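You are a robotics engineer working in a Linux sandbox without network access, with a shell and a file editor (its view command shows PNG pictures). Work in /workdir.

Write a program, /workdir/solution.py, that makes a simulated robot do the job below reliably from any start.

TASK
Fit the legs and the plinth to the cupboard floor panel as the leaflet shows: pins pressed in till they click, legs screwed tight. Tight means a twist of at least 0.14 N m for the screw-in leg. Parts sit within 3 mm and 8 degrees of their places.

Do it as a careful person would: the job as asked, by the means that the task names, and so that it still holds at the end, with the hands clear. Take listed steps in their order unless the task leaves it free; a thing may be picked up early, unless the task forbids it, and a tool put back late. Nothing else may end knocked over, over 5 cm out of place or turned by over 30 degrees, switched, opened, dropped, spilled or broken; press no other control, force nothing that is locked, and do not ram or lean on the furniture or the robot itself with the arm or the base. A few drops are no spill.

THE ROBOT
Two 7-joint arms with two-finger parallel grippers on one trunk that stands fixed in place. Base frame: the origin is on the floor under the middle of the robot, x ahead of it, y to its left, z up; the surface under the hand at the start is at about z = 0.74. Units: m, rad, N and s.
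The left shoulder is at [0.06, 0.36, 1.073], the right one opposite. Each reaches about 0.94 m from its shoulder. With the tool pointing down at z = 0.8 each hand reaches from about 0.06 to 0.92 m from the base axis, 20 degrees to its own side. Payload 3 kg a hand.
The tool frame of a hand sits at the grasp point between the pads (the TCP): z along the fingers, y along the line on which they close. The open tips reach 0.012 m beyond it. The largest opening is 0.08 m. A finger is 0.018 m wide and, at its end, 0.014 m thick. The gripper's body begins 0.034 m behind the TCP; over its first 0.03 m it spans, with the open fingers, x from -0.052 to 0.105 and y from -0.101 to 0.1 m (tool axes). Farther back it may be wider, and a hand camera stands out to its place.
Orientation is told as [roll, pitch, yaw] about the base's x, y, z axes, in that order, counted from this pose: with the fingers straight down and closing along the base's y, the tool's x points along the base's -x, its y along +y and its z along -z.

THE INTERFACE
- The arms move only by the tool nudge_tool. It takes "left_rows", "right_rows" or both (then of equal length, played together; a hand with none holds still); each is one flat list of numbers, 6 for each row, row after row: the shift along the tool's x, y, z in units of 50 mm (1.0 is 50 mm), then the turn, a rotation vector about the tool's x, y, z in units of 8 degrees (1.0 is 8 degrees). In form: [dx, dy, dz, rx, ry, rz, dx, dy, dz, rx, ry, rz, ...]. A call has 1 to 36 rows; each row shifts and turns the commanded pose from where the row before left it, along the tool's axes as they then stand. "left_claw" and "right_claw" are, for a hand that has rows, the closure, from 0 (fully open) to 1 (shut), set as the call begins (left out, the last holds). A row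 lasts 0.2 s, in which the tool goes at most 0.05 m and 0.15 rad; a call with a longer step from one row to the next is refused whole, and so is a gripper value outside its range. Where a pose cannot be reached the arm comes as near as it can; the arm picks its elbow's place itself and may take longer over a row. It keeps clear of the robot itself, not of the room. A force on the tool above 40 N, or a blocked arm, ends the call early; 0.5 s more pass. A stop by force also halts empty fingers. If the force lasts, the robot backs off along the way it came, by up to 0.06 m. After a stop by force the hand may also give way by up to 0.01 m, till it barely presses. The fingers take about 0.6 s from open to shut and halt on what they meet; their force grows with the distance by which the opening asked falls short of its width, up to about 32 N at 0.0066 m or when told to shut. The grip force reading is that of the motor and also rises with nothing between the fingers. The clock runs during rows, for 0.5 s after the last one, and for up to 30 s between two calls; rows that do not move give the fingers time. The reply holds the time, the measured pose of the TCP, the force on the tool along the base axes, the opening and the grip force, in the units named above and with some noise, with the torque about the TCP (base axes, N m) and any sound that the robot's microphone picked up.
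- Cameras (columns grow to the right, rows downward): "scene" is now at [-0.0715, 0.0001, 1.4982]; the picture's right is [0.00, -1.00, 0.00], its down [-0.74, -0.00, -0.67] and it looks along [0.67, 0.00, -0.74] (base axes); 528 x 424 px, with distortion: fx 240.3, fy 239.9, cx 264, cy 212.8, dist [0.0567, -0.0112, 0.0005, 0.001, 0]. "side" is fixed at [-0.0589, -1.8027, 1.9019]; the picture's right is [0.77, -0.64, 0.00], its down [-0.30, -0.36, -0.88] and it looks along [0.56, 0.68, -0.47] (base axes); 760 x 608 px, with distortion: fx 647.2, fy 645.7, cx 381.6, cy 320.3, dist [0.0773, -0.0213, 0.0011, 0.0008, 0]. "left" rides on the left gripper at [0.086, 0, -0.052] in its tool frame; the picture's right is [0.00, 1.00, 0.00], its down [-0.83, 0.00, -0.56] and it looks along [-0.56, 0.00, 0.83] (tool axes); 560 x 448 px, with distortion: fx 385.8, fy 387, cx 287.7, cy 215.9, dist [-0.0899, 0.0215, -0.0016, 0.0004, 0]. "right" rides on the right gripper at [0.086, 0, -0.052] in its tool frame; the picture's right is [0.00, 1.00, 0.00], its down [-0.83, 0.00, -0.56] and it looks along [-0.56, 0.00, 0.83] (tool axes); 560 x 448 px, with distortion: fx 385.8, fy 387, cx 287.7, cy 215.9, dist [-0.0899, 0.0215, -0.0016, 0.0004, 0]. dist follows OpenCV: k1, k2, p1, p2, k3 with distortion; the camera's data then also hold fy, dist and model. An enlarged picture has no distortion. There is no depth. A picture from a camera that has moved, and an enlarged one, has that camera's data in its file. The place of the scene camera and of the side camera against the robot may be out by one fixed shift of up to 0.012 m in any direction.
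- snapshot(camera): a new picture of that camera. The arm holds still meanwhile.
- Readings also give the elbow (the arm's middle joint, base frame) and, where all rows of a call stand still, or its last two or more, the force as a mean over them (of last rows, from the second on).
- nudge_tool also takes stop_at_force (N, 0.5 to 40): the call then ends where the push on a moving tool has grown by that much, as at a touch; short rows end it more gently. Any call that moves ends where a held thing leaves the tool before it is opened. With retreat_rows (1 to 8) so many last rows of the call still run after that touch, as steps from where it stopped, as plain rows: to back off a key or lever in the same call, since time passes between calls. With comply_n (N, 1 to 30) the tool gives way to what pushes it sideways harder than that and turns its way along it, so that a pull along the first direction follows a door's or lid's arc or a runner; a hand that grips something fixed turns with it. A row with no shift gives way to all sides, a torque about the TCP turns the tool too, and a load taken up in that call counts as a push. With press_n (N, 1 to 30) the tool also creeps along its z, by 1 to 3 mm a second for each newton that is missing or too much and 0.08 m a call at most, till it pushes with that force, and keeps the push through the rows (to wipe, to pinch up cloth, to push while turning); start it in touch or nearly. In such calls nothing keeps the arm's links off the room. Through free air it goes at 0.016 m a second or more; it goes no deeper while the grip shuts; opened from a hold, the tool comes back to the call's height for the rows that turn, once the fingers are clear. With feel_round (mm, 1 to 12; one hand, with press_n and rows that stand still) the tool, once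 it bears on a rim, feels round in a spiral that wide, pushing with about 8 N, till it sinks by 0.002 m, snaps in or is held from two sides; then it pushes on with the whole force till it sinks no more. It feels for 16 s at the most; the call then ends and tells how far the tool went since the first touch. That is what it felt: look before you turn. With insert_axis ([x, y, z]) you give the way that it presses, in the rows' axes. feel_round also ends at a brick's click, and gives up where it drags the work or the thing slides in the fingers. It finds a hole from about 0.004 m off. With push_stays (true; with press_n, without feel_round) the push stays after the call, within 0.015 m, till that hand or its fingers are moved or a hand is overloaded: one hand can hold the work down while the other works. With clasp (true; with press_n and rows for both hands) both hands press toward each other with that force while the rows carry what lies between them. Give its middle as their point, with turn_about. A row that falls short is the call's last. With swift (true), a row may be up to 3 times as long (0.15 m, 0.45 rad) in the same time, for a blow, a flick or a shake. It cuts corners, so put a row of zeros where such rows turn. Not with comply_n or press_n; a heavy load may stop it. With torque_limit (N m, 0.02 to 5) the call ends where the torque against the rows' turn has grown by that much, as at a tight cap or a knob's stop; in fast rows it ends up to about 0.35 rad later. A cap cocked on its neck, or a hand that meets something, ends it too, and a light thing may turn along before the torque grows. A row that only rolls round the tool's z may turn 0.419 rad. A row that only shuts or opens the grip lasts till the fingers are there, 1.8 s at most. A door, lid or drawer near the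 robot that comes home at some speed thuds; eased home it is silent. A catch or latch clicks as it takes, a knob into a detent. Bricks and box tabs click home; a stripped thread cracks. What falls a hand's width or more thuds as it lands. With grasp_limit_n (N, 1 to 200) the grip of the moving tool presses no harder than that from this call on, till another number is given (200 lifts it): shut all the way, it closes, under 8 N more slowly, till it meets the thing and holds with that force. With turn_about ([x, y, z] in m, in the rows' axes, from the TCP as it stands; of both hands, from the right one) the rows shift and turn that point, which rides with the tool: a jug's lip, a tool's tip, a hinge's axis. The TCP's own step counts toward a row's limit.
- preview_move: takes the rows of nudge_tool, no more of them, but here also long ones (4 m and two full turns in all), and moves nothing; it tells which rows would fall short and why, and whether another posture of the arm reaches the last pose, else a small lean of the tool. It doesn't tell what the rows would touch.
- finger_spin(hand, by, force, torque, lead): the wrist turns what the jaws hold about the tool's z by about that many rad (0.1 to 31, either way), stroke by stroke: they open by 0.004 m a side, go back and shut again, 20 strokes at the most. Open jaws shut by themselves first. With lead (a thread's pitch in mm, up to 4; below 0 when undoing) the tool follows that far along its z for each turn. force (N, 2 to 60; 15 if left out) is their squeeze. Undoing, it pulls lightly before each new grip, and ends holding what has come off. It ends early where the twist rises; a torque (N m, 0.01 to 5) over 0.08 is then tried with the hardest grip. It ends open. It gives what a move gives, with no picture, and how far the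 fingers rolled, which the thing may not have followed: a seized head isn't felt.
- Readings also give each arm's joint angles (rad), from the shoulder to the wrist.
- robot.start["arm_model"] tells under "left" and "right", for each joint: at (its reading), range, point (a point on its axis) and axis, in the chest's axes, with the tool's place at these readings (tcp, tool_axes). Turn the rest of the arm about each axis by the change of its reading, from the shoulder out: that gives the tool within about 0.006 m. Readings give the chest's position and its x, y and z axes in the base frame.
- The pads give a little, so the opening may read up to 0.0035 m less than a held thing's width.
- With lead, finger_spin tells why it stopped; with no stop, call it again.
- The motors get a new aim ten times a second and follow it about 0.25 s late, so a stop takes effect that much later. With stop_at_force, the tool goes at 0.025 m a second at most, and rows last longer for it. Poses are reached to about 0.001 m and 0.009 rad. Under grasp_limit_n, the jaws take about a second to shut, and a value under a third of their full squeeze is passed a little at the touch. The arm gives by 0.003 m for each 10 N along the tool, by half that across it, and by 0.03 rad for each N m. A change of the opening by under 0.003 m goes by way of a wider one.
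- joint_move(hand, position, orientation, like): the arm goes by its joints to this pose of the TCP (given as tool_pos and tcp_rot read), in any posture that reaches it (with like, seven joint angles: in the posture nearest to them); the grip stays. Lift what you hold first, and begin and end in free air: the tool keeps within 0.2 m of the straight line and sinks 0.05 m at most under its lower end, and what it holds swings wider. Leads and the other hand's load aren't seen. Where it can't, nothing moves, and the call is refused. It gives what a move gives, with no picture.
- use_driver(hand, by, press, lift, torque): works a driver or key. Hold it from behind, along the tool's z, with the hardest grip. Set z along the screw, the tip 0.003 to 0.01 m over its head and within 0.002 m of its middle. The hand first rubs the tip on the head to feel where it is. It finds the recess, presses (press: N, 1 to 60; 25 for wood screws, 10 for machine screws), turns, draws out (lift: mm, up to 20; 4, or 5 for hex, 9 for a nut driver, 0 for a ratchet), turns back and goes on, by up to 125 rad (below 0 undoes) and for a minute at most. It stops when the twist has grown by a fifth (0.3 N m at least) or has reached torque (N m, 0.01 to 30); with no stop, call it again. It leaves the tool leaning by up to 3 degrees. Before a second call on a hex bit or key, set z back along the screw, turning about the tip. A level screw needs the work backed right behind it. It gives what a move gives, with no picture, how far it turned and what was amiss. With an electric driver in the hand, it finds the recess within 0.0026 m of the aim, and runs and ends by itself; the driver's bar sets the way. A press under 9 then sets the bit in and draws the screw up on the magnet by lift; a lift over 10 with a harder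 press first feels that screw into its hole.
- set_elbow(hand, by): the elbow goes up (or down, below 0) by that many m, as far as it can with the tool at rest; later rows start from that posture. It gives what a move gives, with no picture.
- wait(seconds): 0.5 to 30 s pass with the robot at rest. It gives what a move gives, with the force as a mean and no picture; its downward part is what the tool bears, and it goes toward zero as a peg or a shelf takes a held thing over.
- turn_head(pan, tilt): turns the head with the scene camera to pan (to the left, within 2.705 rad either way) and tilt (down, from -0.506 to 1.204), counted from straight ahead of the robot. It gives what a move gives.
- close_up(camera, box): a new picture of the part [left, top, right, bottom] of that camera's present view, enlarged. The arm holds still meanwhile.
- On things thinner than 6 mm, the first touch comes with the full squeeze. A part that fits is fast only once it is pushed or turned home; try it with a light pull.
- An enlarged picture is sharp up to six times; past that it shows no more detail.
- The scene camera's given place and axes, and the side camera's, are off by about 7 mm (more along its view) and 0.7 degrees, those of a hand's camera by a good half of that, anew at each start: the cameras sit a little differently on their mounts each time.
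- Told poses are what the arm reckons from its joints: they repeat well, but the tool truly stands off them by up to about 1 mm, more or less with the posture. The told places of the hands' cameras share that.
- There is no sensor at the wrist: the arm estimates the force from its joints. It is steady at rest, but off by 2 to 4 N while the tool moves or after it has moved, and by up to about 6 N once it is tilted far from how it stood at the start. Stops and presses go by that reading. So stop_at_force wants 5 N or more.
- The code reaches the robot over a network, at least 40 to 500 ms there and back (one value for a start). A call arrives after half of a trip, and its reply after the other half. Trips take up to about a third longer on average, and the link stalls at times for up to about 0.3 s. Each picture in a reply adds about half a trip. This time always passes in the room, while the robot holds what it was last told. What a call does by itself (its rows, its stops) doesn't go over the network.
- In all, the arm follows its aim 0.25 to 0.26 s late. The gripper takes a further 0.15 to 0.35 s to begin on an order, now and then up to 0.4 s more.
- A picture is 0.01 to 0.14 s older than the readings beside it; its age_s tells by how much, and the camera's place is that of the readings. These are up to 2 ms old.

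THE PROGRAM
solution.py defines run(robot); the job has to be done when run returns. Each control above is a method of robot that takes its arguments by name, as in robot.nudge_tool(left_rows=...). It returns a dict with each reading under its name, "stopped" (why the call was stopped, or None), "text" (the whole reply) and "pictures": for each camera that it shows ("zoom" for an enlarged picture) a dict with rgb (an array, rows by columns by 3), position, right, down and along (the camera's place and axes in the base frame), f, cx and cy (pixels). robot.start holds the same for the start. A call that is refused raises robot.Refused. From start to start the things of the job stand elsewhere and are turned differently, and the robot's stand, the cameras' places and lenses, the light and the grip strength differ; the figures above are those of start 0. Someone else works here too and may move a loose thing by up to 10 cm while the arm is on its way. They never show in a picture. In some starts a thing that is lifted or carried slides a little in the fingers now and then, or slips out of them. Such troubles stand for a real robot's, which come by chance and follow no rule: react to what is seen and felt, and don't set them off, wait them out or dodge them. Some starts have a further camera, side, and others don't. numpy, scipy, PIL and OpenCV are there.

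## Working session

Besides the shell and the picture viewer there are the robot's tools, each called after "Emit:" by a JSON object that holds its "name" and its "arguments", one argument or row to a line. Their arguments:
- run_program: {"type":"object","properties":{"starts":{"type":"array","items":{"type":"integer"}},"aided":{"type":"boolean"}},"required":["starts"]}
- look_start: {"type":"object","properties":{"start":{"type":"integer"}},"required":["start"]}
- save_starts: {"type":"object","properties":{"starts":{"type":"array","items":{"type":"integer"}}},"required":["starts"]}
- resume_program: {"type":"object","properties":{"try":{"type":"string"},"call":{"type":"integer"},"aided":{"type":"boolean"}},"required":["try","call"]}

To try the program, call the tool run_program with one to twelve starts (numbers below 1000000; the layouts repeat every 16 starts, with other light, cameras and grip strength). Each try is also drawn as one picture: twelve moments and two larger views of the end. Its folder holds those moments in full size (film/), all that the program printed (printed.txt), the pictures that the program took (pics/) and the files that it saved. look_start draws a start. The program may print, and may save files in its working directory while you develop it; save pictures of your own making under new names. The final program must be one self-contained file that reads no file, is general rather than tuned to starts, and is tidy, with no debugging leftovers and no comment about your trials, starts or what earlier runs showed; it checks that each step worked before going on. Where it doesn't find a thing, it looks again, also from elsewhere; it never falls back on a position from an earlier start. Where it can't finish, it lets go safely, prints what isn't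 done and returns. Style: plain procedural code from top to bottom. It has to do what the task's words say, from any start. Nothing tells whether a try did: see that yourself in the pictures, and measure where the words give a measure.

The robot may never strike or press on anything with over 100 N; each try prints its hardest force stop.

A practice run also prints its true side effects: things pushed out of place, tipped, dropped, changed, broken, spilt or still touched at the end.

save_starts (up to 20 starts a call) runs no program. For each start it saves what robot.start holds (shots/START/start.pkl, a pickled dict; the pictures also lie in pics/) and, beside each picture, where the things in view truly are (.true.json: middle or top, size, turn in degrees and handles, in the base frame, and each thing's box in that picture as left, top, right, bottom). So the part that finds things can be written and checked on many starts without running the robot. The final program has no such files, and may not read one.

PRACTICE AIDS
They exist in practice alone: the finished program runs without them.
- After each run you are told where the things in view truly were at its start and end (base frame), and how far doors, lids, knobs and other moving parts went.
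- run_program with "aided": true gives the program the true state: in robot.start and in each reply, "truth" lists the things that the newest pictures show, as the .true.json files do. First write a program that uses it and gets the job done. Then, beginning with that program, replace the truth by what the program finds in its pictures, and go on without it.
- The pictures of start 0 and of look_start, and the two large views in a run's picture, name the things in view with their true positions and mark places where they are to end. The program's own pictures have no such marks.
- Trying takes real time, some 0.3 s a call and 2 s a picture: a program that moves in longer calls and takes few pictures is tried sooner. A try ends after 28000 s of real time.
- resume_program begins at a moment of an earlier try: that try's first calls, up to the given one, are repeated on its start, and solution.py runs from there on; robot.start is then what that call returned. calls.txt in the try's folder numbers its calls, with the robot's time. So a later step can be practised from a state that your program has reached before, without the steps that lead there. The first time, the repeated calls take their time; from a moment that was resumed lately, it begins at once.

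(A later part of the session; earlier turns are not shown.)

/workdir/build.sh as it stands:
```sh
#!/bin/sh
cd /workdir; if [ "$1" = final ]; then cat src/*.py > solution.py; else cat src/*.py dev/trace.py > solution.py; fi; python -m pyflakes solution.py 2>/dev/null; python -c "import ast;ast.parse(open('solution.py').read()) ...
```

```bash
cd /workdir && ls dev/chaos dev/extra.py 2>&1 | cut -c1-60; ./build.sh final && awk 'length>120' solution.py | wc -l; grep -n "open(\|pickle\|import \|print(\|truth\|os\.\|start[0-9]\|TODO\|debug" solution.py; grep -n "#" solution.py | cut -c1-140; tail -15 solution.py; cp solution.py dev/final_040.py; cp -r src dev/src_040
python - <<'EOF'
import ast,re
s=open('/workdir/solution.py').read(); t=ast.parse(s)
names=[n.name for n in t.body if isinstance(n,(ast.FunctionDef,ast.ClassDef))]+[x.id for n in t.body if isinstance(n,ast.Assign) for x in n.targets if isinstance(x,ast.Name)]
print('unused:',[n for n in names if len(re.findall(r'\b'+n+r'\b',s))<2])
EOF
```

```text
ls: cannot access 'dev/chaos': No such file or directory
ls: cannot access 'dev/extra.py': No such file or directory
2339 solution.py
0
2:from types import SimpleNamespace as Record
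4:import cv2
5:import numpy as np
6:from scipy import ndimage
7:from scipy.spatial import ConvexHull
8:from scipy.spatial.transform import Rotation
983:def footprint(s):
987:JIG_HEIGHTS = np.max([np.where(footprint(s), s.hi[2], TABLE) for s in JIG.solids], axis=0).astype(np.float32)
988:HOLLOW = np.any([footprint(s) for s in PANEL.cuts + RACK_HOLES], axis=0)
996:    blocks = [np.where(footprint(s), s.hi[2], TABLE) for s in OVERHANGS + [CLUTTER]]
1506:    depths = np.where(footprint(WORK_AREA), np.float32(-1), np.float32(1))
1516:    level = np.where(HOLLOW | footprint(CLUTTER), np.float32(-1), world.ground)
2242:        print("Not done: a leg is in its socket but didn't come tight")
2317:            print("Setback:", setback)
2327:            print("Setback:", setback)
2339:            print("Not done: %d x %s" % (len(open_goals(world, goals)), kind.name))
16:# ---------------------------------------------------------------- poses (4 x 4 matrices)
88:# ---------------------------------------------------------------- shapes, built of rods and blocks (given in mm)
225:# ---------------------------------------------------------------- the arms: reach, paths and calls
371:# ---------------------------------------------------------------- fitting a shape to the edges in pictures
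474:# ---------------------------------------------------------------- the parts, the bench and the hand
475:# The bench frame lies on the panel's top, in the middle of its holes: x away from the robot, y to its left.
526:# What is fixed round the panel: the three racks, the clamps and the blocks that steady the plinth.
555:# The forearm's underside: balls, placed from the wrist toward the elbow and toward the arm's inner side.
574:# ---------------------------------------------------------------- pictures, the panel and the cameras' true places
648:# ---------------------------------------------------------------- finding parts by their colour and outline
965:# ---------------------------------------------------------------- height maps of the bench
1030:# ---------------------------------------------------------------- moving about and looking (bench frame)
1219:# ---------------------------------------------------------------- keeping track of the parts
1342:# ---------------------------------------------------------------- grasps, and the choice of the next move
1823:# ---------------------------------------------------------------- taking, passing and putting down
2074:# ---------------------------------------------------------------- fitting the parts
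2248:# ---------------------------------------------------------------- the job
            step(world, arm)
        except (Setback, world.robot.Refused) as setback:
            print("Setback:", setback)
            arm.held = None


def run(robot):
    world = Record(robot=robot, arms=[make_arm(robot, hand) for hand in HANDS], ready=False, things=[], trails=[],
                   ghosts=[], missed=[], failed=[], ground=fixed_heights(0.255), grasps=grasp_tables())
    assemble(world)
    for arm in world.arms:
        withdraw(world, arm)
    for kind, goals in GOALS:
        if open_goals(world, goals):
            print("Not done: %d x %s" % (len(open_goals(world, goals)), kind.name))
unused: ['run']
```

```bash
cd /workdir; ls; wc -l solution.py; cmp solution.py dev/final_040.py && echo same; python -m pyflakes solution.py; grep -n "open(\|truth\|pickle" solution.py | head
```

```text
build.sh
dev
pics
runs
shots
solution.py
src
start0
v
2339 solution.py
same
python3.13: No module named pyflakes
```

Emit:
{"name": "run_program", "arguments": {
  "starts": [96,97,98,99,100,101,102,103,104,105,106,107]
}}

```text
start 96: the program ran to its end; ended at 1371 s after 527 calls; force stops 0; side effects: none; picture: runs/040_start96/film.png
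truly, at the start (base frame, m): leg socket middle [0.475, 0.336, 0.767], turned -86.0 degrees; leg socket middle [0.448, 0.205, 0.768], turned -38.0 degrees; leg socket middle [0.583, 0.334, 0.767], turned -93.0 degrees; leg socket middle [0.657, 0.234, 0.764], turned 33.0 degrees; grey ring clip middle [0.718, 0.361, 0.747], turned -75.0 degrees; grey ring clip middle [0.778, 0.248, 0.747], turned -137.0 degrees; short oak plinth middle [0.747, 0.03, 0.789], turned -90.0 degrees; orange locking pin middle [0.713, -0.109, 0.747], turned -94.0 degrees; orange locking pin middle [0.835, 0.063, 0.754], turned 147.0 degrees; orange locking pin middle [0.773, -0.15, 0.754], turned 134.0 degrees; screw-in leg middle [0.439, -0.046, 0.784], turned -172.0 degrees; screw-in leg middle [0.46, -0.275, 0.789], turned -90.0 degrees; screw-in leg middle [0.435, 0.079, 0.784], turned 5.0 degrees; screw-in leg middle [0.608, -0.288, 0.784], turned 81.0 degrees; oil bottle middle [0.62, -0.403, 0.753], turned -86.0 degrees; touch-up pen middle [0.695, -0.403, 0.748], turned -97.0 degrees
truly, at the end (base frame, m): leg socket middle [0.643, -0.075, 0.769], turned 91.0 degrees; leg socket middle [0.54, -0.075, 0.769], turned -92.0 degrees; leg socket middle [0.644, 0.135, 0.769], turned 91.0 degrees; leg socket middle [0.539, 0.135, 0.769], turned -89.0 degrees; grey ring clip middle [0.519, 0.134, 0.77], turned -90.0 degrees; grey ring clip middle [0.519, -0.075, 0.77], turned -90.0 degrees; short oak plinth middle [0.482, 0.03, 0.807], turned -90.0 degrees; orange locking pin middle [0.567, 0.135, 0.761], turned -21.0 degrees; orange locking pin middle [0.616, 0.135, 0.762], turned -29.0 degrees; orange locking pin middle [0.616, -0.075, 0.761], turned 40.0 degrees; orange locking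 pin middle [0.567, -0.075, 0.761], turned -85.0 degrees; screw-in leg middle [0.53, 0.135, 0.814], turned -174.0 degrees; screw-in leg middle [0.53, -0.075, 0.814], turned 150.0 degrees; screw-in leg middle [0.653, 0.135, 0.814], turned 10.0 degrees; screw-in leg middle [0.653, -0.075, 0.814], turned -29.0 degrees; repair wax middle [0.46, -0.4, 0.751], turned -82.0 degrees

start 97: the program ran to its end; ended at 1458 s after 597 calls; force stops 0; side effects: none; picture: runs/040_start97/film.png
truly, at the start (base frame, m): leg socket middle [0.525, 0.286, 0.767], turned -86.0 degrees; leg socket middle [0.479, 0.112, 0.765], turned -73.0 degrees; leg socket middle [0.832, 0.209, 0.762], turned 39.0 degrees; leg socket middle [0.594, 0.148, 0.769], turned -103.0 degrees; grey ring clip middle [0.855, 0.299, 0.747], turned -93.0 degrees; grey ring clip middle [0.73, 0.188, 0.747], turned -142.0 degrees; short oak plinth middle [0.797, -0.02, 0.789], turned -90.0 degrees; orange locking pin middle [0.707, -0.123, 0.759], turned -41.0 degrees; orange locking pin middle [0.837, -0.243, 0.754], turned -87.0 degrees; orange locking pin middle [0.695, -0.345, 0.754], turned -178.0 degrees; screw-in leg middle [0.459, -0.189, 0.784], turned -141.0 degrees; screw-in leg middle [0.812, -0.341, 0.784], turned 79.0 degrees; screw-in leg middle [0.681, -0.187, 0.784], turned 47.0 degrees; screw-in leg middle [0.6, -0.325, 0.789], turned -90.0 degrees; peg carton middle [0.59, -0.45, 0.753], turned -95.0 degrees; repair wax middle [0.51, -0.45, 0.751], turned -82.0 degrees
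truly, at the end (base frame, m): leg socket middle [0.693, 0.085, 0.769], turned 90.0 degrees; leg socket middle [0.59, -0.125, 0.769], turned -90.0 degrees; leg socket middle [0.693, -0.125, 0.769], turned 90.0 degrees; leg socket middle [0.589, 0.085, 0.769], turned -89.0 degrees; grey ring clip middle [0.569, 0.084, 0.77], turned -89.0 degrees; grey ring clip middle [0.569, -0.125, 0.77], turned -89.0 degrees; short oak plinth middle [0.531, -0.02, 0.807], turned -90.0 degrees; orange locking pin middle [0.617, -0.125, 0.761], turned 40.0 degrees; orange locking pin middle [0.666, 0.085, 0.761], turned -81.0 degrees; orange locking pin middle [0.617, 0.085, 0.761], turned -170.0 degrees; orange locking pin middle [0.666, -0.125, 0.761], turned 42.0 degrees; screw-in leg middle [0.58, -0.125, 0.814], turned 70.0 degrees; screw-in leg middle [0.703, -0.125, 0.814], turned -5.0 degrees; screw-in leg middle [0.58, 0.085, 0.814], turned -76.0 degrees; screw-in leg middle [0.703, 0.084, 0.814], turned 153.0 degrees; repair wax middle [0.51, -0.45, 0.751], turned -82.0 degrees
Setback: a plinth has slipped out of the left hand
Setback: something has been moved

start 98: the program ran to its end; ended at 1482 s after 554 calls; force stops 0; side effects: none; picture: runs/040_start98/film.png
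truly, at the start (base frame, m): leg socket middle [0.475, 0.336, 0.767], turned -86.0 degrees; leg socket middle [0.437, 0.131, 0.767], turned -76.0 degrees; leg socket middle [0.583, 0.334, 0.767], turned -93.0 degrees; leg socket middle [0.582, 0.249, 0.767], turned -84.0 degrees; grey ring clip middle [0.767, 0.367, 0.747], turned 165.0 degrees; grey ring clip middle [0.766, 0.27, 0.747], turned -73.0 degrees; short oak plinth middle [0.747, 0.03, 0.789], turned -90.0 degrees; orange locking pin middle [0.413, -0.124, 0.754], turned 171.0 degrees; orange locking pin middle [0.77, -0.276, 0.754], turned 70.0 degrees; orange locking pin middle [0.396, -0.377, 0.754], turned 61.0 degrees; orange locking pin middle [0.702, 0.031, 0.754], turned -176.0 degrees; screw-in leg middle [0.46, -0.188, 0.789], turned -90.0 degrees; screw-in leg middle [0.46, -0.275, 0.789], turned -90.0 degrees; screw-in leg middle [0.442, -0.053, 0.784], turned 83.0 degrees; screw-in leg middle [0.634, -0.299, 0.784], turned 167.0 degrees; peg carton middle [0.54, -0.4, 0.753], turned -95.0 degrees
truly, at the end (base frame, m): leg socket middle [0.644, -0.075, 0.769], turned 90.0 degrees; leg socket middle [0.539, -0.075, 0.769], turned -92.0 degrees; leg socket middle [0.539, 0.135, 0.769], turned -91.0 degrees; leg socket middle [0.643, 0.135, 0.769], turned 91.0 degrees; grey ring clip middle [0.519, 0.135, 0.77], turned -90.0 degrees; grey ring clip middle [0.518, -0.075, 0.77], turned -91.0 degrees; short oak plinth middle [0.481, 0.03, 0.807], turned -90.0 degrees; orange locking pin middle [0.616, 0.135, 0.761], turned 102.0 degrees; orange locking pin middle [0.616, -0.075, 0.761], turned 99.0 degrees; orange locking pin middle [0.567, -0.075, 0.761], turned 32.0 degrees; orange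 locking pin middle [0.567, 0.135, 0.761], turned -8.0 degrees; screw-in leg middle [0.653, -0.076, 0.814], turned 62.0 degrees; screw-in leg middle [0.53, 0.135, 0.814], turned -10.0 degrees; screw-in leg middle [0.653, 0.135, 0.814], turned 88.0 degrees; screw-in leg middle [0.53, -0.075, 0.814], turned 57.0 degrees; repair wax middle [0.46, -0.4, 0.751], turned -82.0 degrees
Setback: a socket has slipped out of the left hand
Setback: a socket lay where no hand could take it

start 99: the program ran to its end; ended at 1466 s after 569 calls; force stops 0; side effects: none; picture: runs/040_start99/film.png
truly, at the start (base frame, m): leg socket middle [0.524, 0.286, 0.767], turned -86.0 degrees; leg socket middle [0.524, 0.197, 0.767], turned -95.0 degrees; leg socket middle [0.632, 0.285, 0.767], turned -93.0 degrees; leg socket middle [0.632, 0.199, 0.767], turned -84.0 degrees; grey ring clip middle [0.761, 0.229, 0.747], turned 131.0 degrees; grey ring clip middle [0.864, 0.205, 0.747], turned 180.0 degrees; short oak plinth middle [0.797, -0.02, 0.789], turned -90.0 degrees; orange locking pin middle [0.733, -0.196, 0.754], turned 71.0 degrees; orange locking pin middle [0.47, -0.1, 0.754], turned 24.0 degrees; screw-in leg middle [0.487, -0.159, 0.784], turned -171.0 degrees; screw-in leg middle [0.469, -0.038, 0.784], turned -107.0 degrees; screw-in leg middle [0.48, 0.065, 0.784], turned 50.0 degrees; screw-in leg middle [0.746, -0.341, 0.784], turned 99.0 degrees; oil bottle middle [0.671, -0.453, 0.753], turned -86.0 degrees; peg carton middle [0.59, -0.45, 0.753], turned -95.0 degrees; repair wax middle [0.51, -0.45, 0.751], turned -82.0 degrees
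truly, at the end (base frame, m): leg socket middle [0.694, -0.125, 0.769], turned 89.0 degrees; leg socket middle [0.59, -0.125, 0.769], turned -90.0 degrees; leg socket middle [0.694, 0.085, 0.769], turned 91.0 degrees; leg socket middle [0.589, 0.085, 0.769], turned -90.0 degrees; grey ring clip middle [0.569, 0.086, 0.77], turned -93.0 degrees; grey ring clip middle [0.568, -0.124, 0.77], turned -92.0 degrees; short oak plinth middle [0.532, -0.019, 0.807], turned -90.0 degrees; orange locking pin middle [0.666, -0.125, 0.761], turned -163.0 degrees; orange locking pin middle [0.617, 0.085, 0.761], turned -19.0 degrees; orange locking pin middle [0.617, -0.125, 0.761], turned 161.0 degrees; orange locking pin middle [0.666, 0.085, 0.762], turned 13.0 degrees; screw-in leg middle [0.703, -0.125, 0.814], turned 65.0 degrees; screw-in leg middle [0.703, 0.085, 0.814], turned -105.0 degrees; screw-in leg middle [0.58, 0.085, 0.814], turned 92.0 degrees; screw-in leg middle [0.58, -0.125, 0.814], turned -24.0 degrees; repair wax middle [0.51, -0.45, 0.751], turned -82.0 degrees
truly, parts that move: spares box right front ear turns from 90 (shut) to 0 (open) degrees: -0 at the start, -0 to -0 on the way, -0 at the end
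Setback: a plinth has slipped out of the left hand

start 100: the program ran to its end; ended at 1387 s after 560 calls; force stops 0; side effects: none; picture: runs/040_start100/film.png
truly, at the start (base frame, m): leg socket middle [0.404, 0.201, 0.763], turned -162.0 degrees; leg socket middle [0.531, 0.108, 0.769], turned -47.0 degrees; leg socket middle [0.664, 0.158, 0.764], turned 65.0 degrees; leg socket middle [0.43, -0.048, 0.764], turned -142.0 degrees; grey ring clip middle [0.791, 0.16, 0.747], turned 57.0 degrees; grey ring clip middle [0.803, 0.28, 0.747], turned 104.0 degrees; short oak plinth middle [0.747, -0.07, 0.789], turned -90.0 degrees; orange locking pin middle [0.439, -0.435, 0.754], turned 107.0 degrees; orange locking pin middle [0.695, -0.244, 0.747], turned 175.0 degrees; orange locking pin middle [0.402, -0.265, 0.754], turned -9.0 degrees; screw-in leg middle [0.432, -0.181, 0.784], turned -56.0 degrees; screw-in leg middle [0.46, -0.375, 0.789], turned -90.0 degrees; screw-in leg middle [0.55, -0.288, 0.789], turned -90.0 degrees; screw-in leg middle [0.605, -0.37, 0.784], turned -51.0 degrees; repair wax middle [0.46, -0.5, 0.751], turned -82.0 degrees; peg carton middle [0.54, -0.5, 0.753], turned -95.0 degrees
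truly, at the end (base frame, m): leg socket middle [0.539, -0.175, 0.769], turned -90.0 degrees; leg socket middle [0.644, 0.035, 0.769], turned 90.0 degrees; leg socket middle [0.539, 0.035, 0.769], turned -91.0 degrees; leg socket middle [0.644, -0.175, 0.769], turned 89.0 degrees; grey ring clip middle [0.519, 0.035, 0.77], turned -90.0 degrees; grey ring clip middle [0.519, -0.174, 0.77], turned -91.0 degrees; short oak plinth middle [0.481, -0.07, 0.807], turned -90.0 degrees; orange locking pin middle [0.616, 0.035, 0.762], turned -137.0 degrees; orange locking pin middle [0.567, -0.175, 0.762], turned -93.0 degrees; orange locking pin middle [0.616, -0.175, 0.761], turned 45.0 degrees; screw-in leg middle [0.53, 0.035, 0.814], turned 167.0 degrees; screw-in leg middle [0.53, -0.175, 0.814], turned 144.0 degrees; screw-in leg middle [0.653, 0.035, 0.814], turned 164.0 degrees; screw-in leg middle [0.653, -0.175, 0.814], turned -162.0 degrees; repair wax middle [0.46, -0.5, 0.751], turned -82.0 degrees; peg carton middle [0.54, -0.5, 0.753], turned -95.0 degrees
Setback: the left hand got no hold of a clip

start 101: the program ran to its end; ended at 1292 s after 516 calls; force stops 0; side effects: none; picture: runs/040_start101/film.png
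truly, at the start (base frame, m): leg socket middle [0.454, 0.366, 0.761], turned -8.0 degrees; leg socket middle [0.525, 0.247, 0.767], turned -95.0 degrees; leg socket middle [0.48, 0.144, 0.762], turned 49.0 degrees; leg socket middle [0.481, 0.04, 0.765], turned -47.0 degrees; grey ring clip middle [0.811, 0.36, 0.747], turned -80.0 degrees; grey ring clip middle [0.736, 0.256, 0.747], turned 17.0 degrees; short oak plinth middle [0.86, 0.051, 0.789], turned 100.0 degrees; orange locking pin middle [0.746, -0.272, 0.754], turned -120.0 degrees; orange locking pin middle [0.771, -0.075, 0.754], turned 132.0 degrees; orange locking pin middle [0.654, -0.162, 0.754], turned -146.0 degrees; orange locking pin middle [0.835, -0.175, 0.747], turned -81.0 degrees; screw-in leg middle [0.57, -0.123, 0.781], turned -151.0 degrees; screw-in leg middle [0.51, -0.275, 0.789], turned -90.0 degrees; screw-in leg middle [0.477, -0.079, 0.784], turned -97.0 degrees; screw-in leg middle [0.656, -0.286, 0.784], turned 52.0 degrees; oil bottle middle [0.67, -0.403, 0.753], turned -86.0 degrees
truly, at the end (base frame, m): leg socket middle [0.589, 0.135, 0.769], turned -89.0 degrees; leg socket middle [0.693, 0.135, 0.769], turned 91.0 degrees; leg socket middle [0.59, -0.075, 0.769], turned -91.0 degrees; leg socket middle [0.693, -0.075, 0.769], turned 89.0 degrees; grey ring clip middle [0.569, -0.075, 0.77], turned -91.0 degrees; grey ring clip middle [0.569, 0.135, 0.77], turned -90.0 degrees; short oak plinth middle [0.532, 0.03, 0.807], turned -90.0 degrees; orange locking pin middle [0.617, -0.075, 0.761], turned -143.0 degrees; orange locking pin middle [0.666, -0.075, 0.762], turned 139.0 degrees; orange locking pin middle [0.617, 0.135, 0.761], turned -35.0 degrees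; orange locking pin middle [0.666, 0.135, 0.761], turned 64.0 degrees; screw-in leg middle [0.703, 0.135, 0.814], turned 90.0 degrees; screw-in leg middle [0.703, -0.075, 0.814], turned 147.0 degrees; screw-in leg middle [0.58, 0.135, 0.814], turned -92.0 degrees; screw-in leg middle [0.58, -0.075, 0.814], turned -59.0 degrees; repair wax middle [0.51, -0.4, 0.751], turned -82.0 degrees

start 102: the program ran to its end; ended at 1362 s after 540 calls; force stops 0; side effects: none; picture: runs/040_start102/film.png
truly, at the start (base frame, m): leg socket middle [0.474, 0.436, 0.767], turned -86.0 degrees; leg socket middle [0.43, 0.258, 0.761], turned 156.0 degrees; leg socket middle [0.58, 0.492, 0.762], turned -10.0 degrees; leg socket middle [0.638, 0.301, 0.769], turned 36.0 degrees; grey ring clip middle [0.698, 0.452, 0.747], turned -76.0 degrees; grey ring clip middle [0.784, 0.363, 0.747], turned -158.0 degrees; short oak plinth middle [0.747, 0.13, 0.789], turned -90.0 degrees; orange locking pin middle [0.792, 0.206, 0.754], turned 57.0 degrees; orange locking pin middle [0.611, -0.082, 0.754], turned -133.0 degrees; orange locking pin middle [0.744, -0.052, 0.754], turned 24.0 degrees; orange locking pin middle [0.816, 0.046, 0.754], turned 48.0 degrees; screw-in leg middle [0.545, -0.016, 0.776], turned 29.0 degrees; screw-in leg middle [0.609, -0.21, 0.784], turned 83.0 degrees; screw-in leg middle [0.736, -0.205, 0.784], turned 14.0 degrees; screw-in leg middle [0.417, 0.051, 0.784], turned 157.0 degrees; oil bottle middle [0.621, -0.303, 0.753], turned -86.0 degrees
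truly, at the end (base frame, m): leg socket middle [0.54, 0.235, 0.769], turned -90.0 degrees; leg socket middle [0.643, 0.025, 0.769], turned 89.0 degrees; leg socket middle [0.539, 0.025, 0.769], turned -90.0 degrees; leg socket middle [0.643, 0.235, 0.769], turned 89.0 degrees; grey ring clip middle [0.519, 0.236, 0.77], turned -90.0 degrees; grey ring clip middle [0.52, 0.025, 0.77], turned -88.0 degrees; short oak plinth middle [0.482, 0.13, 0.807], turned -90.0 degrees; orange locking pin middle [0.616, 0.235, 0.762], turned 97.0 degrees; orange locking pin middle [0.567, 0.025, 0.761], turned -109.0 degrees; orange locking pin middle [0.616, 0.025, 0.761], turned -122.0 degrees; orange locking pin middle [0.567, 0.235, 0.761], turned -153.0 degrees; screw-in leg middle [0.53, 0.235, 0.814], turned -55.0 degrees; screw-in leg middle [0.53, 0.025, 0.814], turned -79.0 degrees; screw-in leg middle [0.653, 0.025, 0.814], turned -102.0 degrees; screw-in leg middle [0.653, 0.235, 0.814], turned 160.0 degrees; spares box right front ear middle [0.484, -0.451, 0.741], turned to -0.0 degrees (shut 90.0, open 0.0)
truly, parts that move: spares box right front ear turns from 90 (shut) to 0 (open) degrees: -0 at the start, -0 to -0 on the way, -0 at the end

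start 103: the program ran to its end; ended at 1740 s after 594 calls; force stops 0; side effects: none; picture: runs/040_start103/film.png
truly, at the start (base frame, m): leg socket middle [0.646, 0.079, 0.769], turned 129.0 degrees; leg socket middle [0.424, 0.089, 0.761], turned 88.0 degrees; leg socket middle [0.578, 0.36, 0.761], turned 10.0 degrees; leg socket middle [0.582, 0.199, 0.767], turned -84.0 degrees; grey ring clip middle [0.696, 0.219, 0.747], turned -55.0 degrees; grey ring clip middle [0.803, 0.228, 0.747], turned -68.0 degrees; short oak plinth middle [0.747, -0.02, 0.789], turned -90.0 degrees; orange locking pin middle [0.815, -0.072, 0.754], turned 157.0 degrees; orange locking pin middle [0.589, -0.378, 0.754], turned -8.0 degrees; orange locking pin middle [0.478, -0.381, 0.754], turned 37.0 degrees; orange locking pin middle [0.644, -0.372, 0.754], turned 165.0 degrees; screw-in leg middle [0.46, -0.238, 0.789], turned -90.0 degrees; screw-in leg middle [0.46, -0.325, 0.789], turned -90.0 degrees; screw-in leg middle [0.55, -0.238, 0.789], turned -90.0 degrees; screw-in leg middle [0.395, -0.133, 0.784], turned 153.0 degrees; repair wax middle [0.46, -0.45, 0.751], turned -82.0 degrees
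truly, at the end (base frame, m): leg socket middle [0.644, 0.085, 0.769], turned 89.0 degrees; leg socket middle [0.644, -0.125, 0.769], turned 91.0 degrees; leg socket middle [0.54, -0.125, 0.769], turned -90.0 degrees; leg socket middle [0.54, 0.085, 0.769], turned -89.0 degrees; grey ring clip middle [0.518, -0.125, 0.77], turned -88.0 degrees; grey ring clip middle [0.518, 0.084, 0.77], turned -88.0 degrees; short oak plinth middle [0.48, -0.021, 0.807], turned -90.0 degrees; orange locking pin middle [0.567, -0.125, 0.761], turned -33.0 degrees; orange locking pin middle [0.616, -0.125, 0.761], turned -117.0 degrees; orange locking pin middle [0.567, 0.085, 0.761], turned -75.0 degrees; orange locking pin middle [0.616, 0.085, 0.761], turned -29.0 degrees; screw-in leg middle [0.653, 0.084, 0.814], turned 132.0 degrees; screw-in leg middle [0.653, -0.125, 0.814], turned 149.0 degrees; screw-in leg middle [0.53, -0.125, 0.814], turned 119.0 degrees; screw-in leg middle [0.53, 0.085, 0.814], turned -145.0 degrees; repair wax middle [0.46, -0.45, 0.751], turned -82.0 degrees
Setback: a clip isn't where it was
Setback: something has been moved

start 104: the program ran to its end; ended at 1296 s after 481 calls; force stops 0; side effects: none; picture: runs/040_start104/film.png
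truly, at the start (base frame, m): leg socket middle [0.376, -0.042, 0.762], turned -10.0 degrees; leg socket middle [0.387, 0.097, 0.768], turned 64.0 degrees; leg socket middle [0.533, 0.234, 0.767], turned -93.0 degrees; leg socket middle [0.622, 0.117, 0.761], turned -77.0 degrees; grey ring clip middle [0.638, 0.235, 0.747], turned 21.0 degrees; grey ring clip middle [0.749, 0.219, 0.747], turned 176.0 degrees; short oak plinth middle [0.697, -0.07, 0.789], turned -90.0 degrees; orange locking pin middle [0.376, -0.154, 0.754], turned -81.0 degrees; orange locking pin middle [0.726, -0.291, 0.754], turned -32.0 degrees; orange locking pin middle [0.58, -0.23, 0.754], turned 170.0 degrees; orange locking pin middle [0.696, -0.438, 0.754], turned -65.0 degrees; screw-in leg middle [0.41, -0.288, 0.789], turned -90.0 degrees; screw-in leg middle [0.41, -0.375, 0.789], turned -90.0 degrees; screw-in leg middle [0.5, -0.288, 0.789], turned -90.0 degrees; screw-in leg middle [0.5, -0.375, 0.789], turned -90.0 degrees; oil bottle middle [0.57, -0.503, 0.753], turned -86.0 degrees
truly, at the end (base frame, m): leg socket middle [0.489, -0.175, 0.769], turned -89.0 degrees; leg socket middle [0.593, -0.175, 0.769], turned 89.0 degrees; leg socket middle [0.594, 0.035, 0.769], turned 90.0 degrees; leg socket middle [0.49, 0.035, 0.769], turned -90.0 degrees; grey ring clip middle [0.469, -0.176, 0.77], turned -91.0 degrees; grey ring clip middle [0.469, 0.035, 0.77], turned -90.0 degrees; short oak plinth middle [0.432, -0.07, 0.807], turned -90.0 degrees; orange locking pin middle [0.517, 0.035, 0.761], turned 168.0 degrees; orange locking pin middle [0.566, -0.175, 0.761], turned -10.0 degrees; orange locking pin middle [0.517, -0.175, 0.761], turned -139.0 degrees;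 orange locking pin middle [0.566, 0.035, 0.761], turned 161.0 degrees; screw-in leg middle [0.603, 0.035, 0.814], turned 110.0 degrees; screw-in leg middle [0.48, 0.035, 0.814], turned 120.0 degrees; screw-in leg middle [0.48, -0.175, 0.814], turned 161.0 degrees; screw-in leg middle [0.603, -0.175, 0.814], turned 153.0 degrees; repair wax middle [0.41, -0.5, 0.751], turned -82.0 degrees
Setback: something has been moved

start 105: the program ran to its end; ended at 1413 s after 565 calls; force stops 0; side effects: none; picture: runs/040_start105/film.png
truly, at the start (base frame, m): leg socket middle [0.524, 0.436, 0.767], turned -86.0 degrees; leg socket middle [0.524, 0.347, 0.767], turned -95.0 degrees; leg socket middle [0.632, 0.435, 0.767], turned -93.0 degrees; leg socket middle [0.755, 0.445, 0.762], turned 81.0 degrees; grey ring clip middle [0.761, 0.359, 0.747], turned 61.0 degrees; grey ring clip middle [0.862, 0.262, 0.747], turned 16.0 degrees; short oak plinth middle [0.797, 0.13, 0.789], turned -90.0 degrees; orange locking pin middle [0.463, 0.081, 0.754], turned -118.0 degrees; orange locking pin middle [0.68, -0.055, 0.754], turned -7.0 degrees; orange locking pin middle [0.808, -0.086, 0.754], turned 73.0 degrees; orange locking pin middle [0.445, -0.136, 0.754], turned 33.0 degrees; screw-in leg middle [0.51, -0.088, 0.789], turned -90.0 degrees; screw-in leg middle [0.755, -0.205, 0.784], turned 106.0 degrees; screw-in leg middle [0.551, -0.02, 0.776], turned 48.0 degrees; screw-in leg middle [0.491, -0.017, 0.784], turned -3.0 degrees; repair wax middle [0.51, -0.3, 0.751], turned -82.0 degrees
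truly, at the end (base frame, m): leg socket middle [0.589, 0.025, 0.769], turned -90.0 degrees; leg socket middle [0.693, 0.235, 0.769], turned 89.0 degrees; leg socket middle [0.589, 0.235, 0.769], turned -92.0 degrees; leg socket middle [0.694, 0.025, 0.769], turned 89.0 degrees; grey ring clip middle [0.567, 0.236, 0.77], turned -90.0 degrees; grey ring clip middle [0.568, 0.025, 0.77], turned -91.0 degrees; short oak plinth middle [0.53, 0.13, 0.807], turned -90.0 degrees; orange locking pin middle [0.666, 0.235, 0.762], turned -119.0 degrees; orange locking pin middle [0.666, 0.025, 0.762], turned -51.0 degrees; orange locking pin middle [0.617, 0.025, 0.762], turned 55.0 degrees; screw-in leg middle [0.58, 0.235, 0.814], turned -93.0 degrees; screw-in leg middle [0.703, 0.025, 0.814], turned -9.0 degrees; screw-in leg middle [0.703, 0.235, 0.814], turned -121.0 degrees; screw-in leg middle [0.58, 0.025, 0.814], turned 88.0 degrees; repair wax middle [0.51, -0.3, 0.751], turned -82.0 degrees; spares box right front ear middle [0.534, -0.451, 0.741], turned to -0.0 degrees (shut 90.0, open 0.0)
truly, parts that move: spares box right front ear turns from 90 (shut) to 0 (open) degrees: -0 at the start, -0 to -0 on the way, -0 at the end

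start 106: the program ran to its end; ended at 1497 s after 552 calls; force stops 0; side effects: none; picture: runs/040_start106/film.png
truly, at the start (base frame, m): leg socket middle [0.469, 0.146, 0.767], turned -8.0 degrees; leg socket middle [0.467, -0.041, 0.762], turned -13.0 degrees; leg socket middle [0.632, 0.285, 0.767], turned -93.0 degrees; leg socket middle [0.578, 0.139, 0.769], turned 100.0 degrees; grey ring clip middle [0.767, 0.27, 0.747], turned 104.0 degrees; grey ring clip middle [0.798, 0.195, 0.747], turned 93.0 degrees; short oak plinth middle [0.797, -0.02, 0.789], turned -90.0 degrees; orange locking pin middle [0.619, -0.384, 0.754], turned -121.0 degrees; orange locking pin middle [0.746, -0.365, 0.754], turned 142.0 degrees; orange locking pin middle [0.896, -0.089, 0.754], turned 97.0 degrees; orange locking pin middle [0.826, -0.237, 0.754], turned -159.0 degrees; screw-in leg middle [0.511, -0.189, 0.784], turned -134.0 degrees; screw-in leg middle [0.674, -0.335, 0.784], turned -174.0 degrees; screw-in leg middle [0.6, -0.238, 0.789], turned -90.0 degrees; screw-in leg middle [0.697, -0.189, 0.784], turned 97.0 degrees; oil bottle middle [0.671, -0.453, 0.753], turned -86.0 degrees
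truly, at the end (base frame, m): leg socket middle [0.59, -0.125, 0.769], turned -91.0 degrees; leg socket middle [0.694, -0.125, 0.769], turned 90.0 degrees; leg socket middle [0.694, 0.085, 0.769], turned 91.0 degrees; leg socket middle [0.59, 0.085, 0.769], turned -90.0 degrees; grey ring clip middle [0.569, -0.125, 0.77], turned -90.0 degrees; grey ring clip middle [0.57, 0.085, 0.77], turned -90.0 degrees; short oak plinth middle [0.531, -0.019, 0.807], turned -90.0 degrees; orange locking pin middle [0.617, -0.125, 0.761], turned -22.0 degrees; orange locking pin middle [0.666, 0.085, 0.761], turned 122.0 degrees; orange locking pin middle [0.617, 0.085, 0.761], turned 34.0 degrees; orange locking pin middle [0.666, -0.125, 0.761], turned -141.0 degrees; screw-in leg middle [0.703, 0.085, 0.814], turned 49.0 degrees; screw-in leg middle [0.58, 0.085, 0.814], turned 64.0 degrees; screw-in leg middle [0.703, -0.125, 0.814], turned 150.0 degrees; screw-in leg middle [0.58, -0.125, 0.814], turned -76.0 degrees; repair wax middle [0.51, -0.45, 0.751], turned -82.0 degrees

start 107: the program ran to its end; ended at 1312 s after 481 calls; force stops 0; side effects: none; picture: runs/040_start107/film.png
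truly, at the start (base frame, m): leg socket middle [0.474, 0.436, 0.767], turned -86.0 degrees; leg socket middle [0.712, 0.196, 0.767], turned 169.0 degrees; leg socket middle [0.582, 0.435, 0.767], turned -93.0 degrees; leg socket middle [0.582, 0.349, 0.767], turned -84.0 degrees; grey ring clip middle [0.796, 0.44, 0.747], turned -169.0 degrees; grey ring clip middle [0.7, 0.321, 0.747], turned 126.0 degrees; short oak plinth middle [0.777, 0.23, 0.789], turned 89.0 degrees; orange locking pin middle [0.418, -0.008, 0.754], turned -162.0 degrees; orange locking pin middle [0.744, -0.119, 0.754], turned 75.0 degrees; orange locking pin middle [0.418, 0.059, 0.754], turned -143.0 degrees; orange locking pin middle [0.719, 0.013, 0.754], turned 86.0 degrees; screw-in leg middle [0.46, -0.088, 0.789], turned -90.0 degrees; screw-in leg middle [0.46, -0.175, 0.789], turned -90.0 degrees; screw-in leg middle [0.675, -0.194, 0.784], turned -135.0 degrees; screw-in leg middle [0.55, -0.175, 0.789], turned -90.0 degrees; repair wax middle [0.46, -0.3, 0.751], turned -82.0 degrees
truly, at the end (base frame, m): leg socket middle [0.644, 0.025, 0.769], turned 89.0 degrees; leg socket middle [0.539, 0.025, 0.769], turned -91.0 degrees; leg socket middle [0.54, 0.235, 0.769], turned -90.0 degrees; leg socket middle [0.643, 0.235, 0.769], turned 90.0 degrees; grey ring clip middle [0.519, 0.025, 0.77], turned -90.0 degrees; grey ring clip middle [0.519, 0.235, 0.77], turned -90.0 degrees; short oak plinth middle [0.482, 0.129, 0.807], turned -90.0 degrees; orange locking pin middle [0.616, 0.025, 0.761], turned -86.0 degrees; orange locking pin middle [0.567, 0.025, 0.761], turned -128.0 degrees; orange locking pin middle [0.616, 0.235, 0.761], turned -146.0 degrees; orange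 locking pin middle [0.567, 0.235, 0.761], turned -106.0 degrees; screw-in leg middle [0.653, 0.235, 0.814], turned -93.0 degrees; screw-in leg middle [0.653, 0.025, 0.814], turned 64.0 degrees; screw-in leg middle [0.53, 0.235, 0.814], turned 105.0 degrees; screw-in leg middle [0.53, 0.025, 0.814], turned 109.0 degrees; spares box right front ear middle [0.484, -0.451, 0.741], turned to -0.0 degrees (shut 90.0, open 0.0)
truly, parts that move: spares box right front ear turns from 90 (shut) to 0 (open) degrees: -0 at the start, -0 to -0 on the way, -0 at the end
```

```bash
cd /workdir; for s in $(seq 96 107); do echo "== $s"; cat runs/040_start$s/printed.txt; done; ls runs/040_start100 runs/040_start100/film; cmp solution.py dev/final_040.py && echo same
```

```text
== 96
== 97
Setback: a plinth has slipped out of the left hand
Setback: something has been moved
== 98
Setback: a socket has slipped out of the left hand
Setback: a socket lay where no hand could take it
== 99
Setback: a plinth has slipped out of the left hand
== 100
Setback: the left hand got no hold of a clip
== 101
== 102
== 103
Setback: a clip isn't where it was
Setback: something has been moved
== 104
Setback: something has been moved
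== 105
== 106
== 107
runs/040_start100:
calls.txt
film
film.png
pics
printed.txt
solution.py

runs/040_start100/film:
00_0s.png
01_57s.png
02_81s.png
03_123s.png
04_216s.png
05_317s.png
06_409s.png
07_571s.png
08_790s.png
09_1104s.png
10_1233s.png
11_1387s.png
same
```

View /workdir/runs/040_start100/film.png

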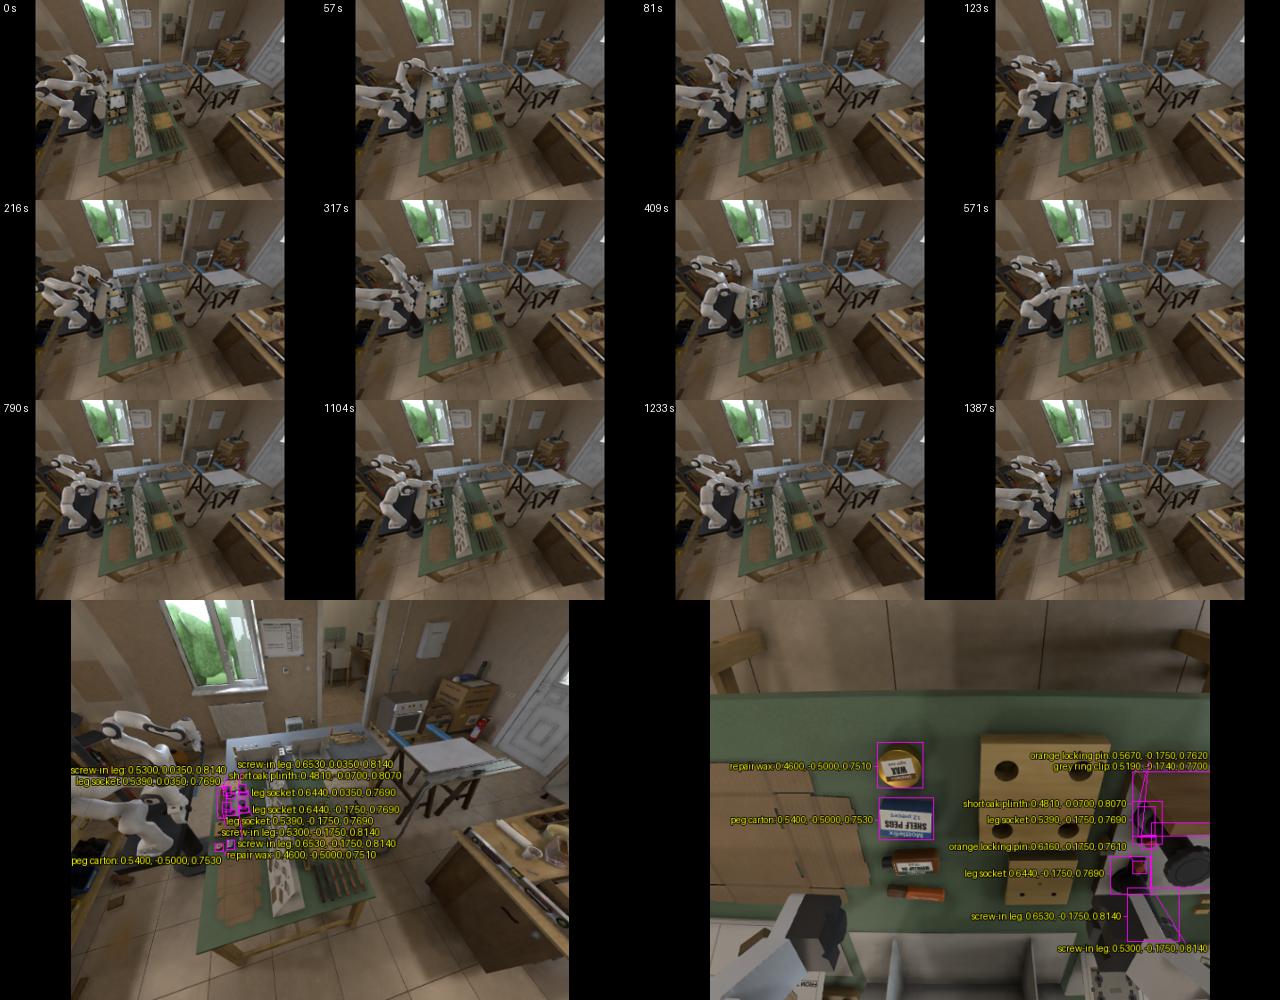

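View /workdir/runs/040_start105/film.png

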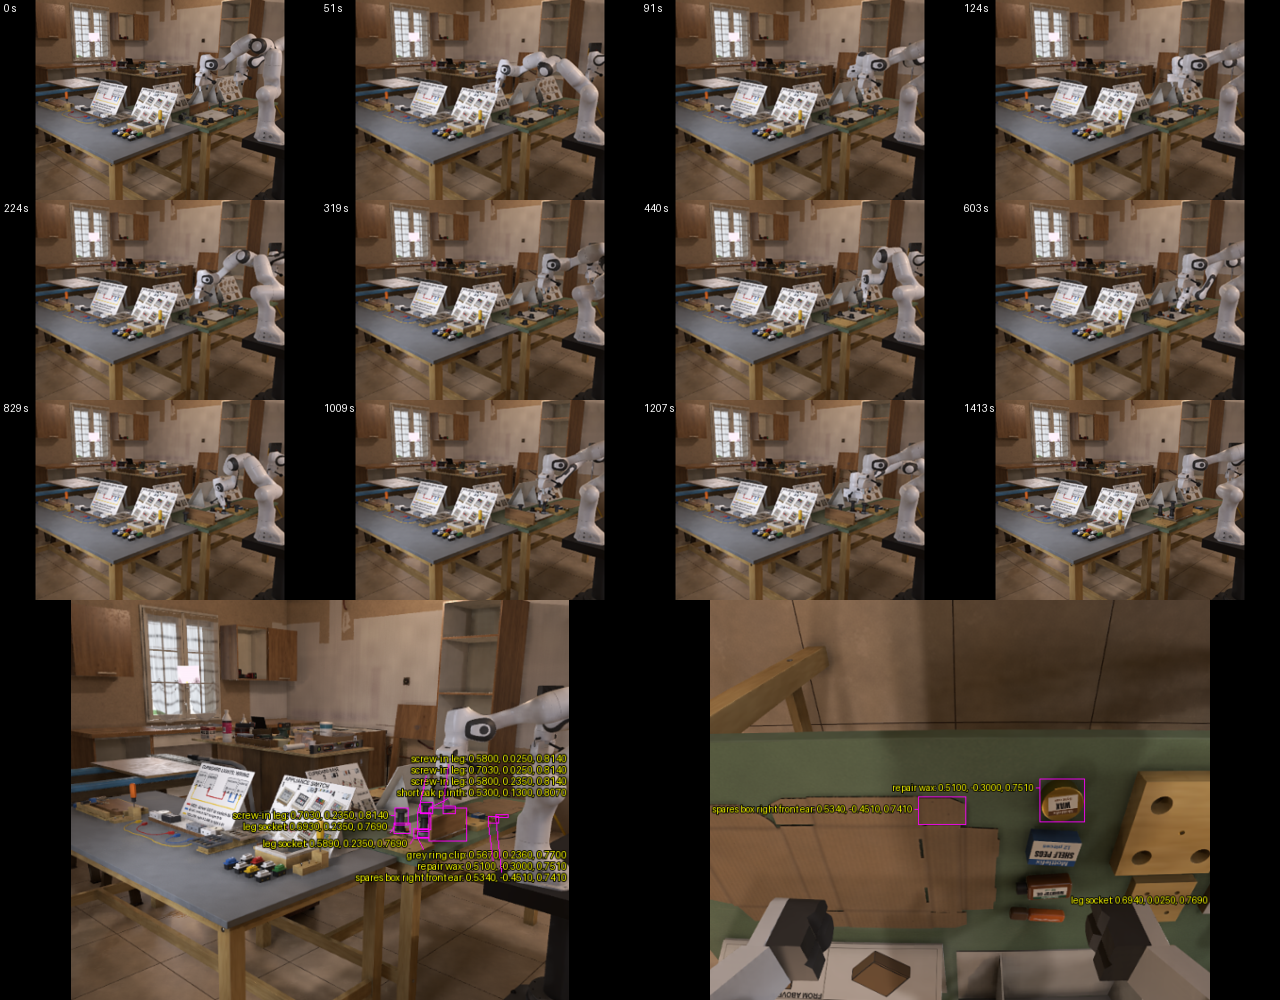

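```bash
cd /workdir; head -c 1500 runs/040_start100/calls.txt; echo; echo ...; grep -n -i "spin" runs/040_start100/calls.txt | cut -c1-250 | head -20; grep -c -i click runs/040_start100/calls.txt; ls runs/040_start100/pics | grep png | tail -70 | tr '\n' ' '; echo; ls runs/040_start105/pics | grep png | tail -70 | tr '\n' ' '; grep -n -i "click\|TIGHT" solution.py
```

```text
1 15.5 s nudge_tool
2 20.3 s nudge_tool
3 20.4 s close_up
4 22.5 s nudge_tool
5 22.6 s close_up
6 26.5 s nudge_tool
7 26.5 s close_up
8 29.8 s nudge_tool
9 29.9 s close_up
10 33.8 s nudge_tool
11 33.9 s close_up
12 41.4 s nudge_tool
13 41.5 s close_up
14 49.4 s nudge_tool
15 50.5 s nudge_tool
16 50.6 s close_up
17 57.1 s nudge_tool
18 57.2 s close_up
19 62.3 s nudge_tool
20 62.4 s close_up
21 67.5 s nudge_tool
22 67.5 s close_up
23 70.2 s nudge_tool
24 70.3 s close_up
25 75.4 s nudge_tool
26 75.5 s close_up
27 80.6 s nudge_tool
28 80.7 s close_up
29 86.4 s nudge_tool
30 91.2 s nudge_tool
31 91.3 s close_up
32 94.0 s nudge_tool
33 94.1 s close_up
34 98.0 s nudge_tool
35 98.0 s close_up
36 101.2 s nudge_tool
37 101.2 s close_up
38 109.2 s nudge_tool
39 110.0 s nudge_tool
40 110.0 s close_up
41 112.6 s nudge_tool
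42 112.6 s close_up
43 115.4 s nudge_tool
44 115.4 s close_up
45 123.2 s nudge_tool
46 123.2 s close_up
47 128.3 s nudge_tool
48 128.4 s close_up
49 131.1 s nudge_tool
50 131.2 s close_up
51 136.3 s nudge_tool
52 136.4 s close_up
53 144.1 s nudge_tool
54 144.2 s close_up
55 180.8 s nudge_tool
56 185.8 s nudge_tool
57 185.9 s close_up
58 189.7 s nudge_tool
59 189.8 s close_up
60 190.9 s nudge_tool
61 193.0 s nudge_tool
62 193.9 s nudge_tool
63 195.6 s nudge_tool
64 197.5 s nudge_tool
65 198.9 s nudge_tool
66 198.9 s close_up
67 204.6 s nudge_tool
68 204.7 s close_up
69 206.2 s nudge_tool
70 207.2 s nudge_tool
71 209.3 s nudge_tool
72 210.5 s nudge_tool
73 211.3 s nudge_t
...
429:429 921.4 s finger_spin
436:436 949.6 s finger_spin
460:460 1047.7 s finger_spin
465:465 1075.0 s finger_spin
487:487 1170.0 s finger_spin
491:491 1195.5 s finger_spin
520:520 1300.9 s finger_spin
522:522 1325.3 s finger_spin
0
326_zoom.png 328_zoom.png 331_zoom.png 333_zoom.png 344_zoom.png 347_zoom.png 348_zoom.png 360_zoom.png 362_zoom.png 371_zoom.png 373_zoom.png 374_zoom.png 381_zoom.png 383_zoom.png 386_zoom.png 388_zoom.png 399_zoom.png 401_zoom.png 403_zoom.png 407_zoom.png 409_zoom.png 416_zoom.png 418_zoom.png 426_zoom.png 430_zoom.png 432_zoom.png 442_zoom.png 444_zoom.png 445_zoom.png 452_zoom.png 454_zoom.png 457_zoom.png 459_zoom.png 466_zoom.png 468_zoom.png 469_zoom.png 476_zoom.png 483_zoom.png 487_zoom.png 489_zoom.png 497_zoom.png 499_zoom.png 500_zoom.png 509_zoom.png 514_zoom.png 518_zoom.png 520_zoom.png 527_zoom.png 529_zoom.png 530_zoom.png 538_zoom.png 542_zoom.png 546_zoom.png 548_zoom.png 555_zoom.png 557_zoom.png 558_zoom.png 573_zoom.png 575_zoom.png 582_zoom.png 584_zoom.png 591_zoom.png 594_zoom.png 595_zoom.png 596_zoom.png 604_zoom.png 605_zoom.png 608_zoom.png 609_zoom.png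 611_zoom.png 
318_zoom.png 330_zoom.png 332_zoom.png 339_zoom.png 342_zoom.png 348_zoom.png 350_zoom.png 352_zoom.png 362_zoom.png 365_zoom.png 366_zoom.png 381_zoom.png 383_zoom.png 393_zoom.png 395_zoom.png 396_zoom.png 407_zoom.png 409_zoom.png 413_zoom.png 415_zoom.png 422_zoom.png 424_zoom.png 430_zoom.png 432_zoom.png 434_zoom.png 441_zoom.png 443_zoom.png 444_zoom.png 451_zoom.png 454_zoom.png 456_zoom.png 458_zoom.png 465_zoom.png 467_zoom.png 468_zoom.png 476_zoom.png 483_zoom.png 485_zoom.png 493_zoom.png 495_zoom.png 496_zoom.png 508_zoom.png 512_zoom.png 516_zoom.png 518_zoom.png 528_zoom.png 531_zoom.png 532_zoom.png 536_zoom.png 544_zoom.png 551_zoom.png 556_zoom.png 558_zoom.png 566_zoom.png 568_zoom.png 569_zoom.png 582_zoom.png 586_zoom.png 588_zoom.png 596_zoom.png 599_zoom.png 600_zoom.png 601_zoom.png 607_zoom.png 608_zoom.png 610_zoom.png 611_zoom.png 614_zoom.png 615_zoom.png 617_zoom.png 1915:    """Slide a part out of a tight place; where it comes to rest has to be seen afresh."""
2076:TIGHT = 0.25
2135:    """Lower the part into its place, feeling for the hole if it bears on the rim. Gives "clicked", "in" or None.
2156:        return "clicked"
2165:    """Push on a pin with the shut fingertips; tells whether it clicked."""
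2186:def screw_tight(world, arm, target):
2195:        reply = take_readings(arm, arm.robot.finger_spin(hand=arm.hand, by=31, force=20, torque=TIGHT, lead=4))
2234:    thing.fitted = screw_tight(world, arm, target) if thing.kind is LEG else outcome == "clicked"
2242:        print("Not done: a leg is in its socket but didn't come tight")
```

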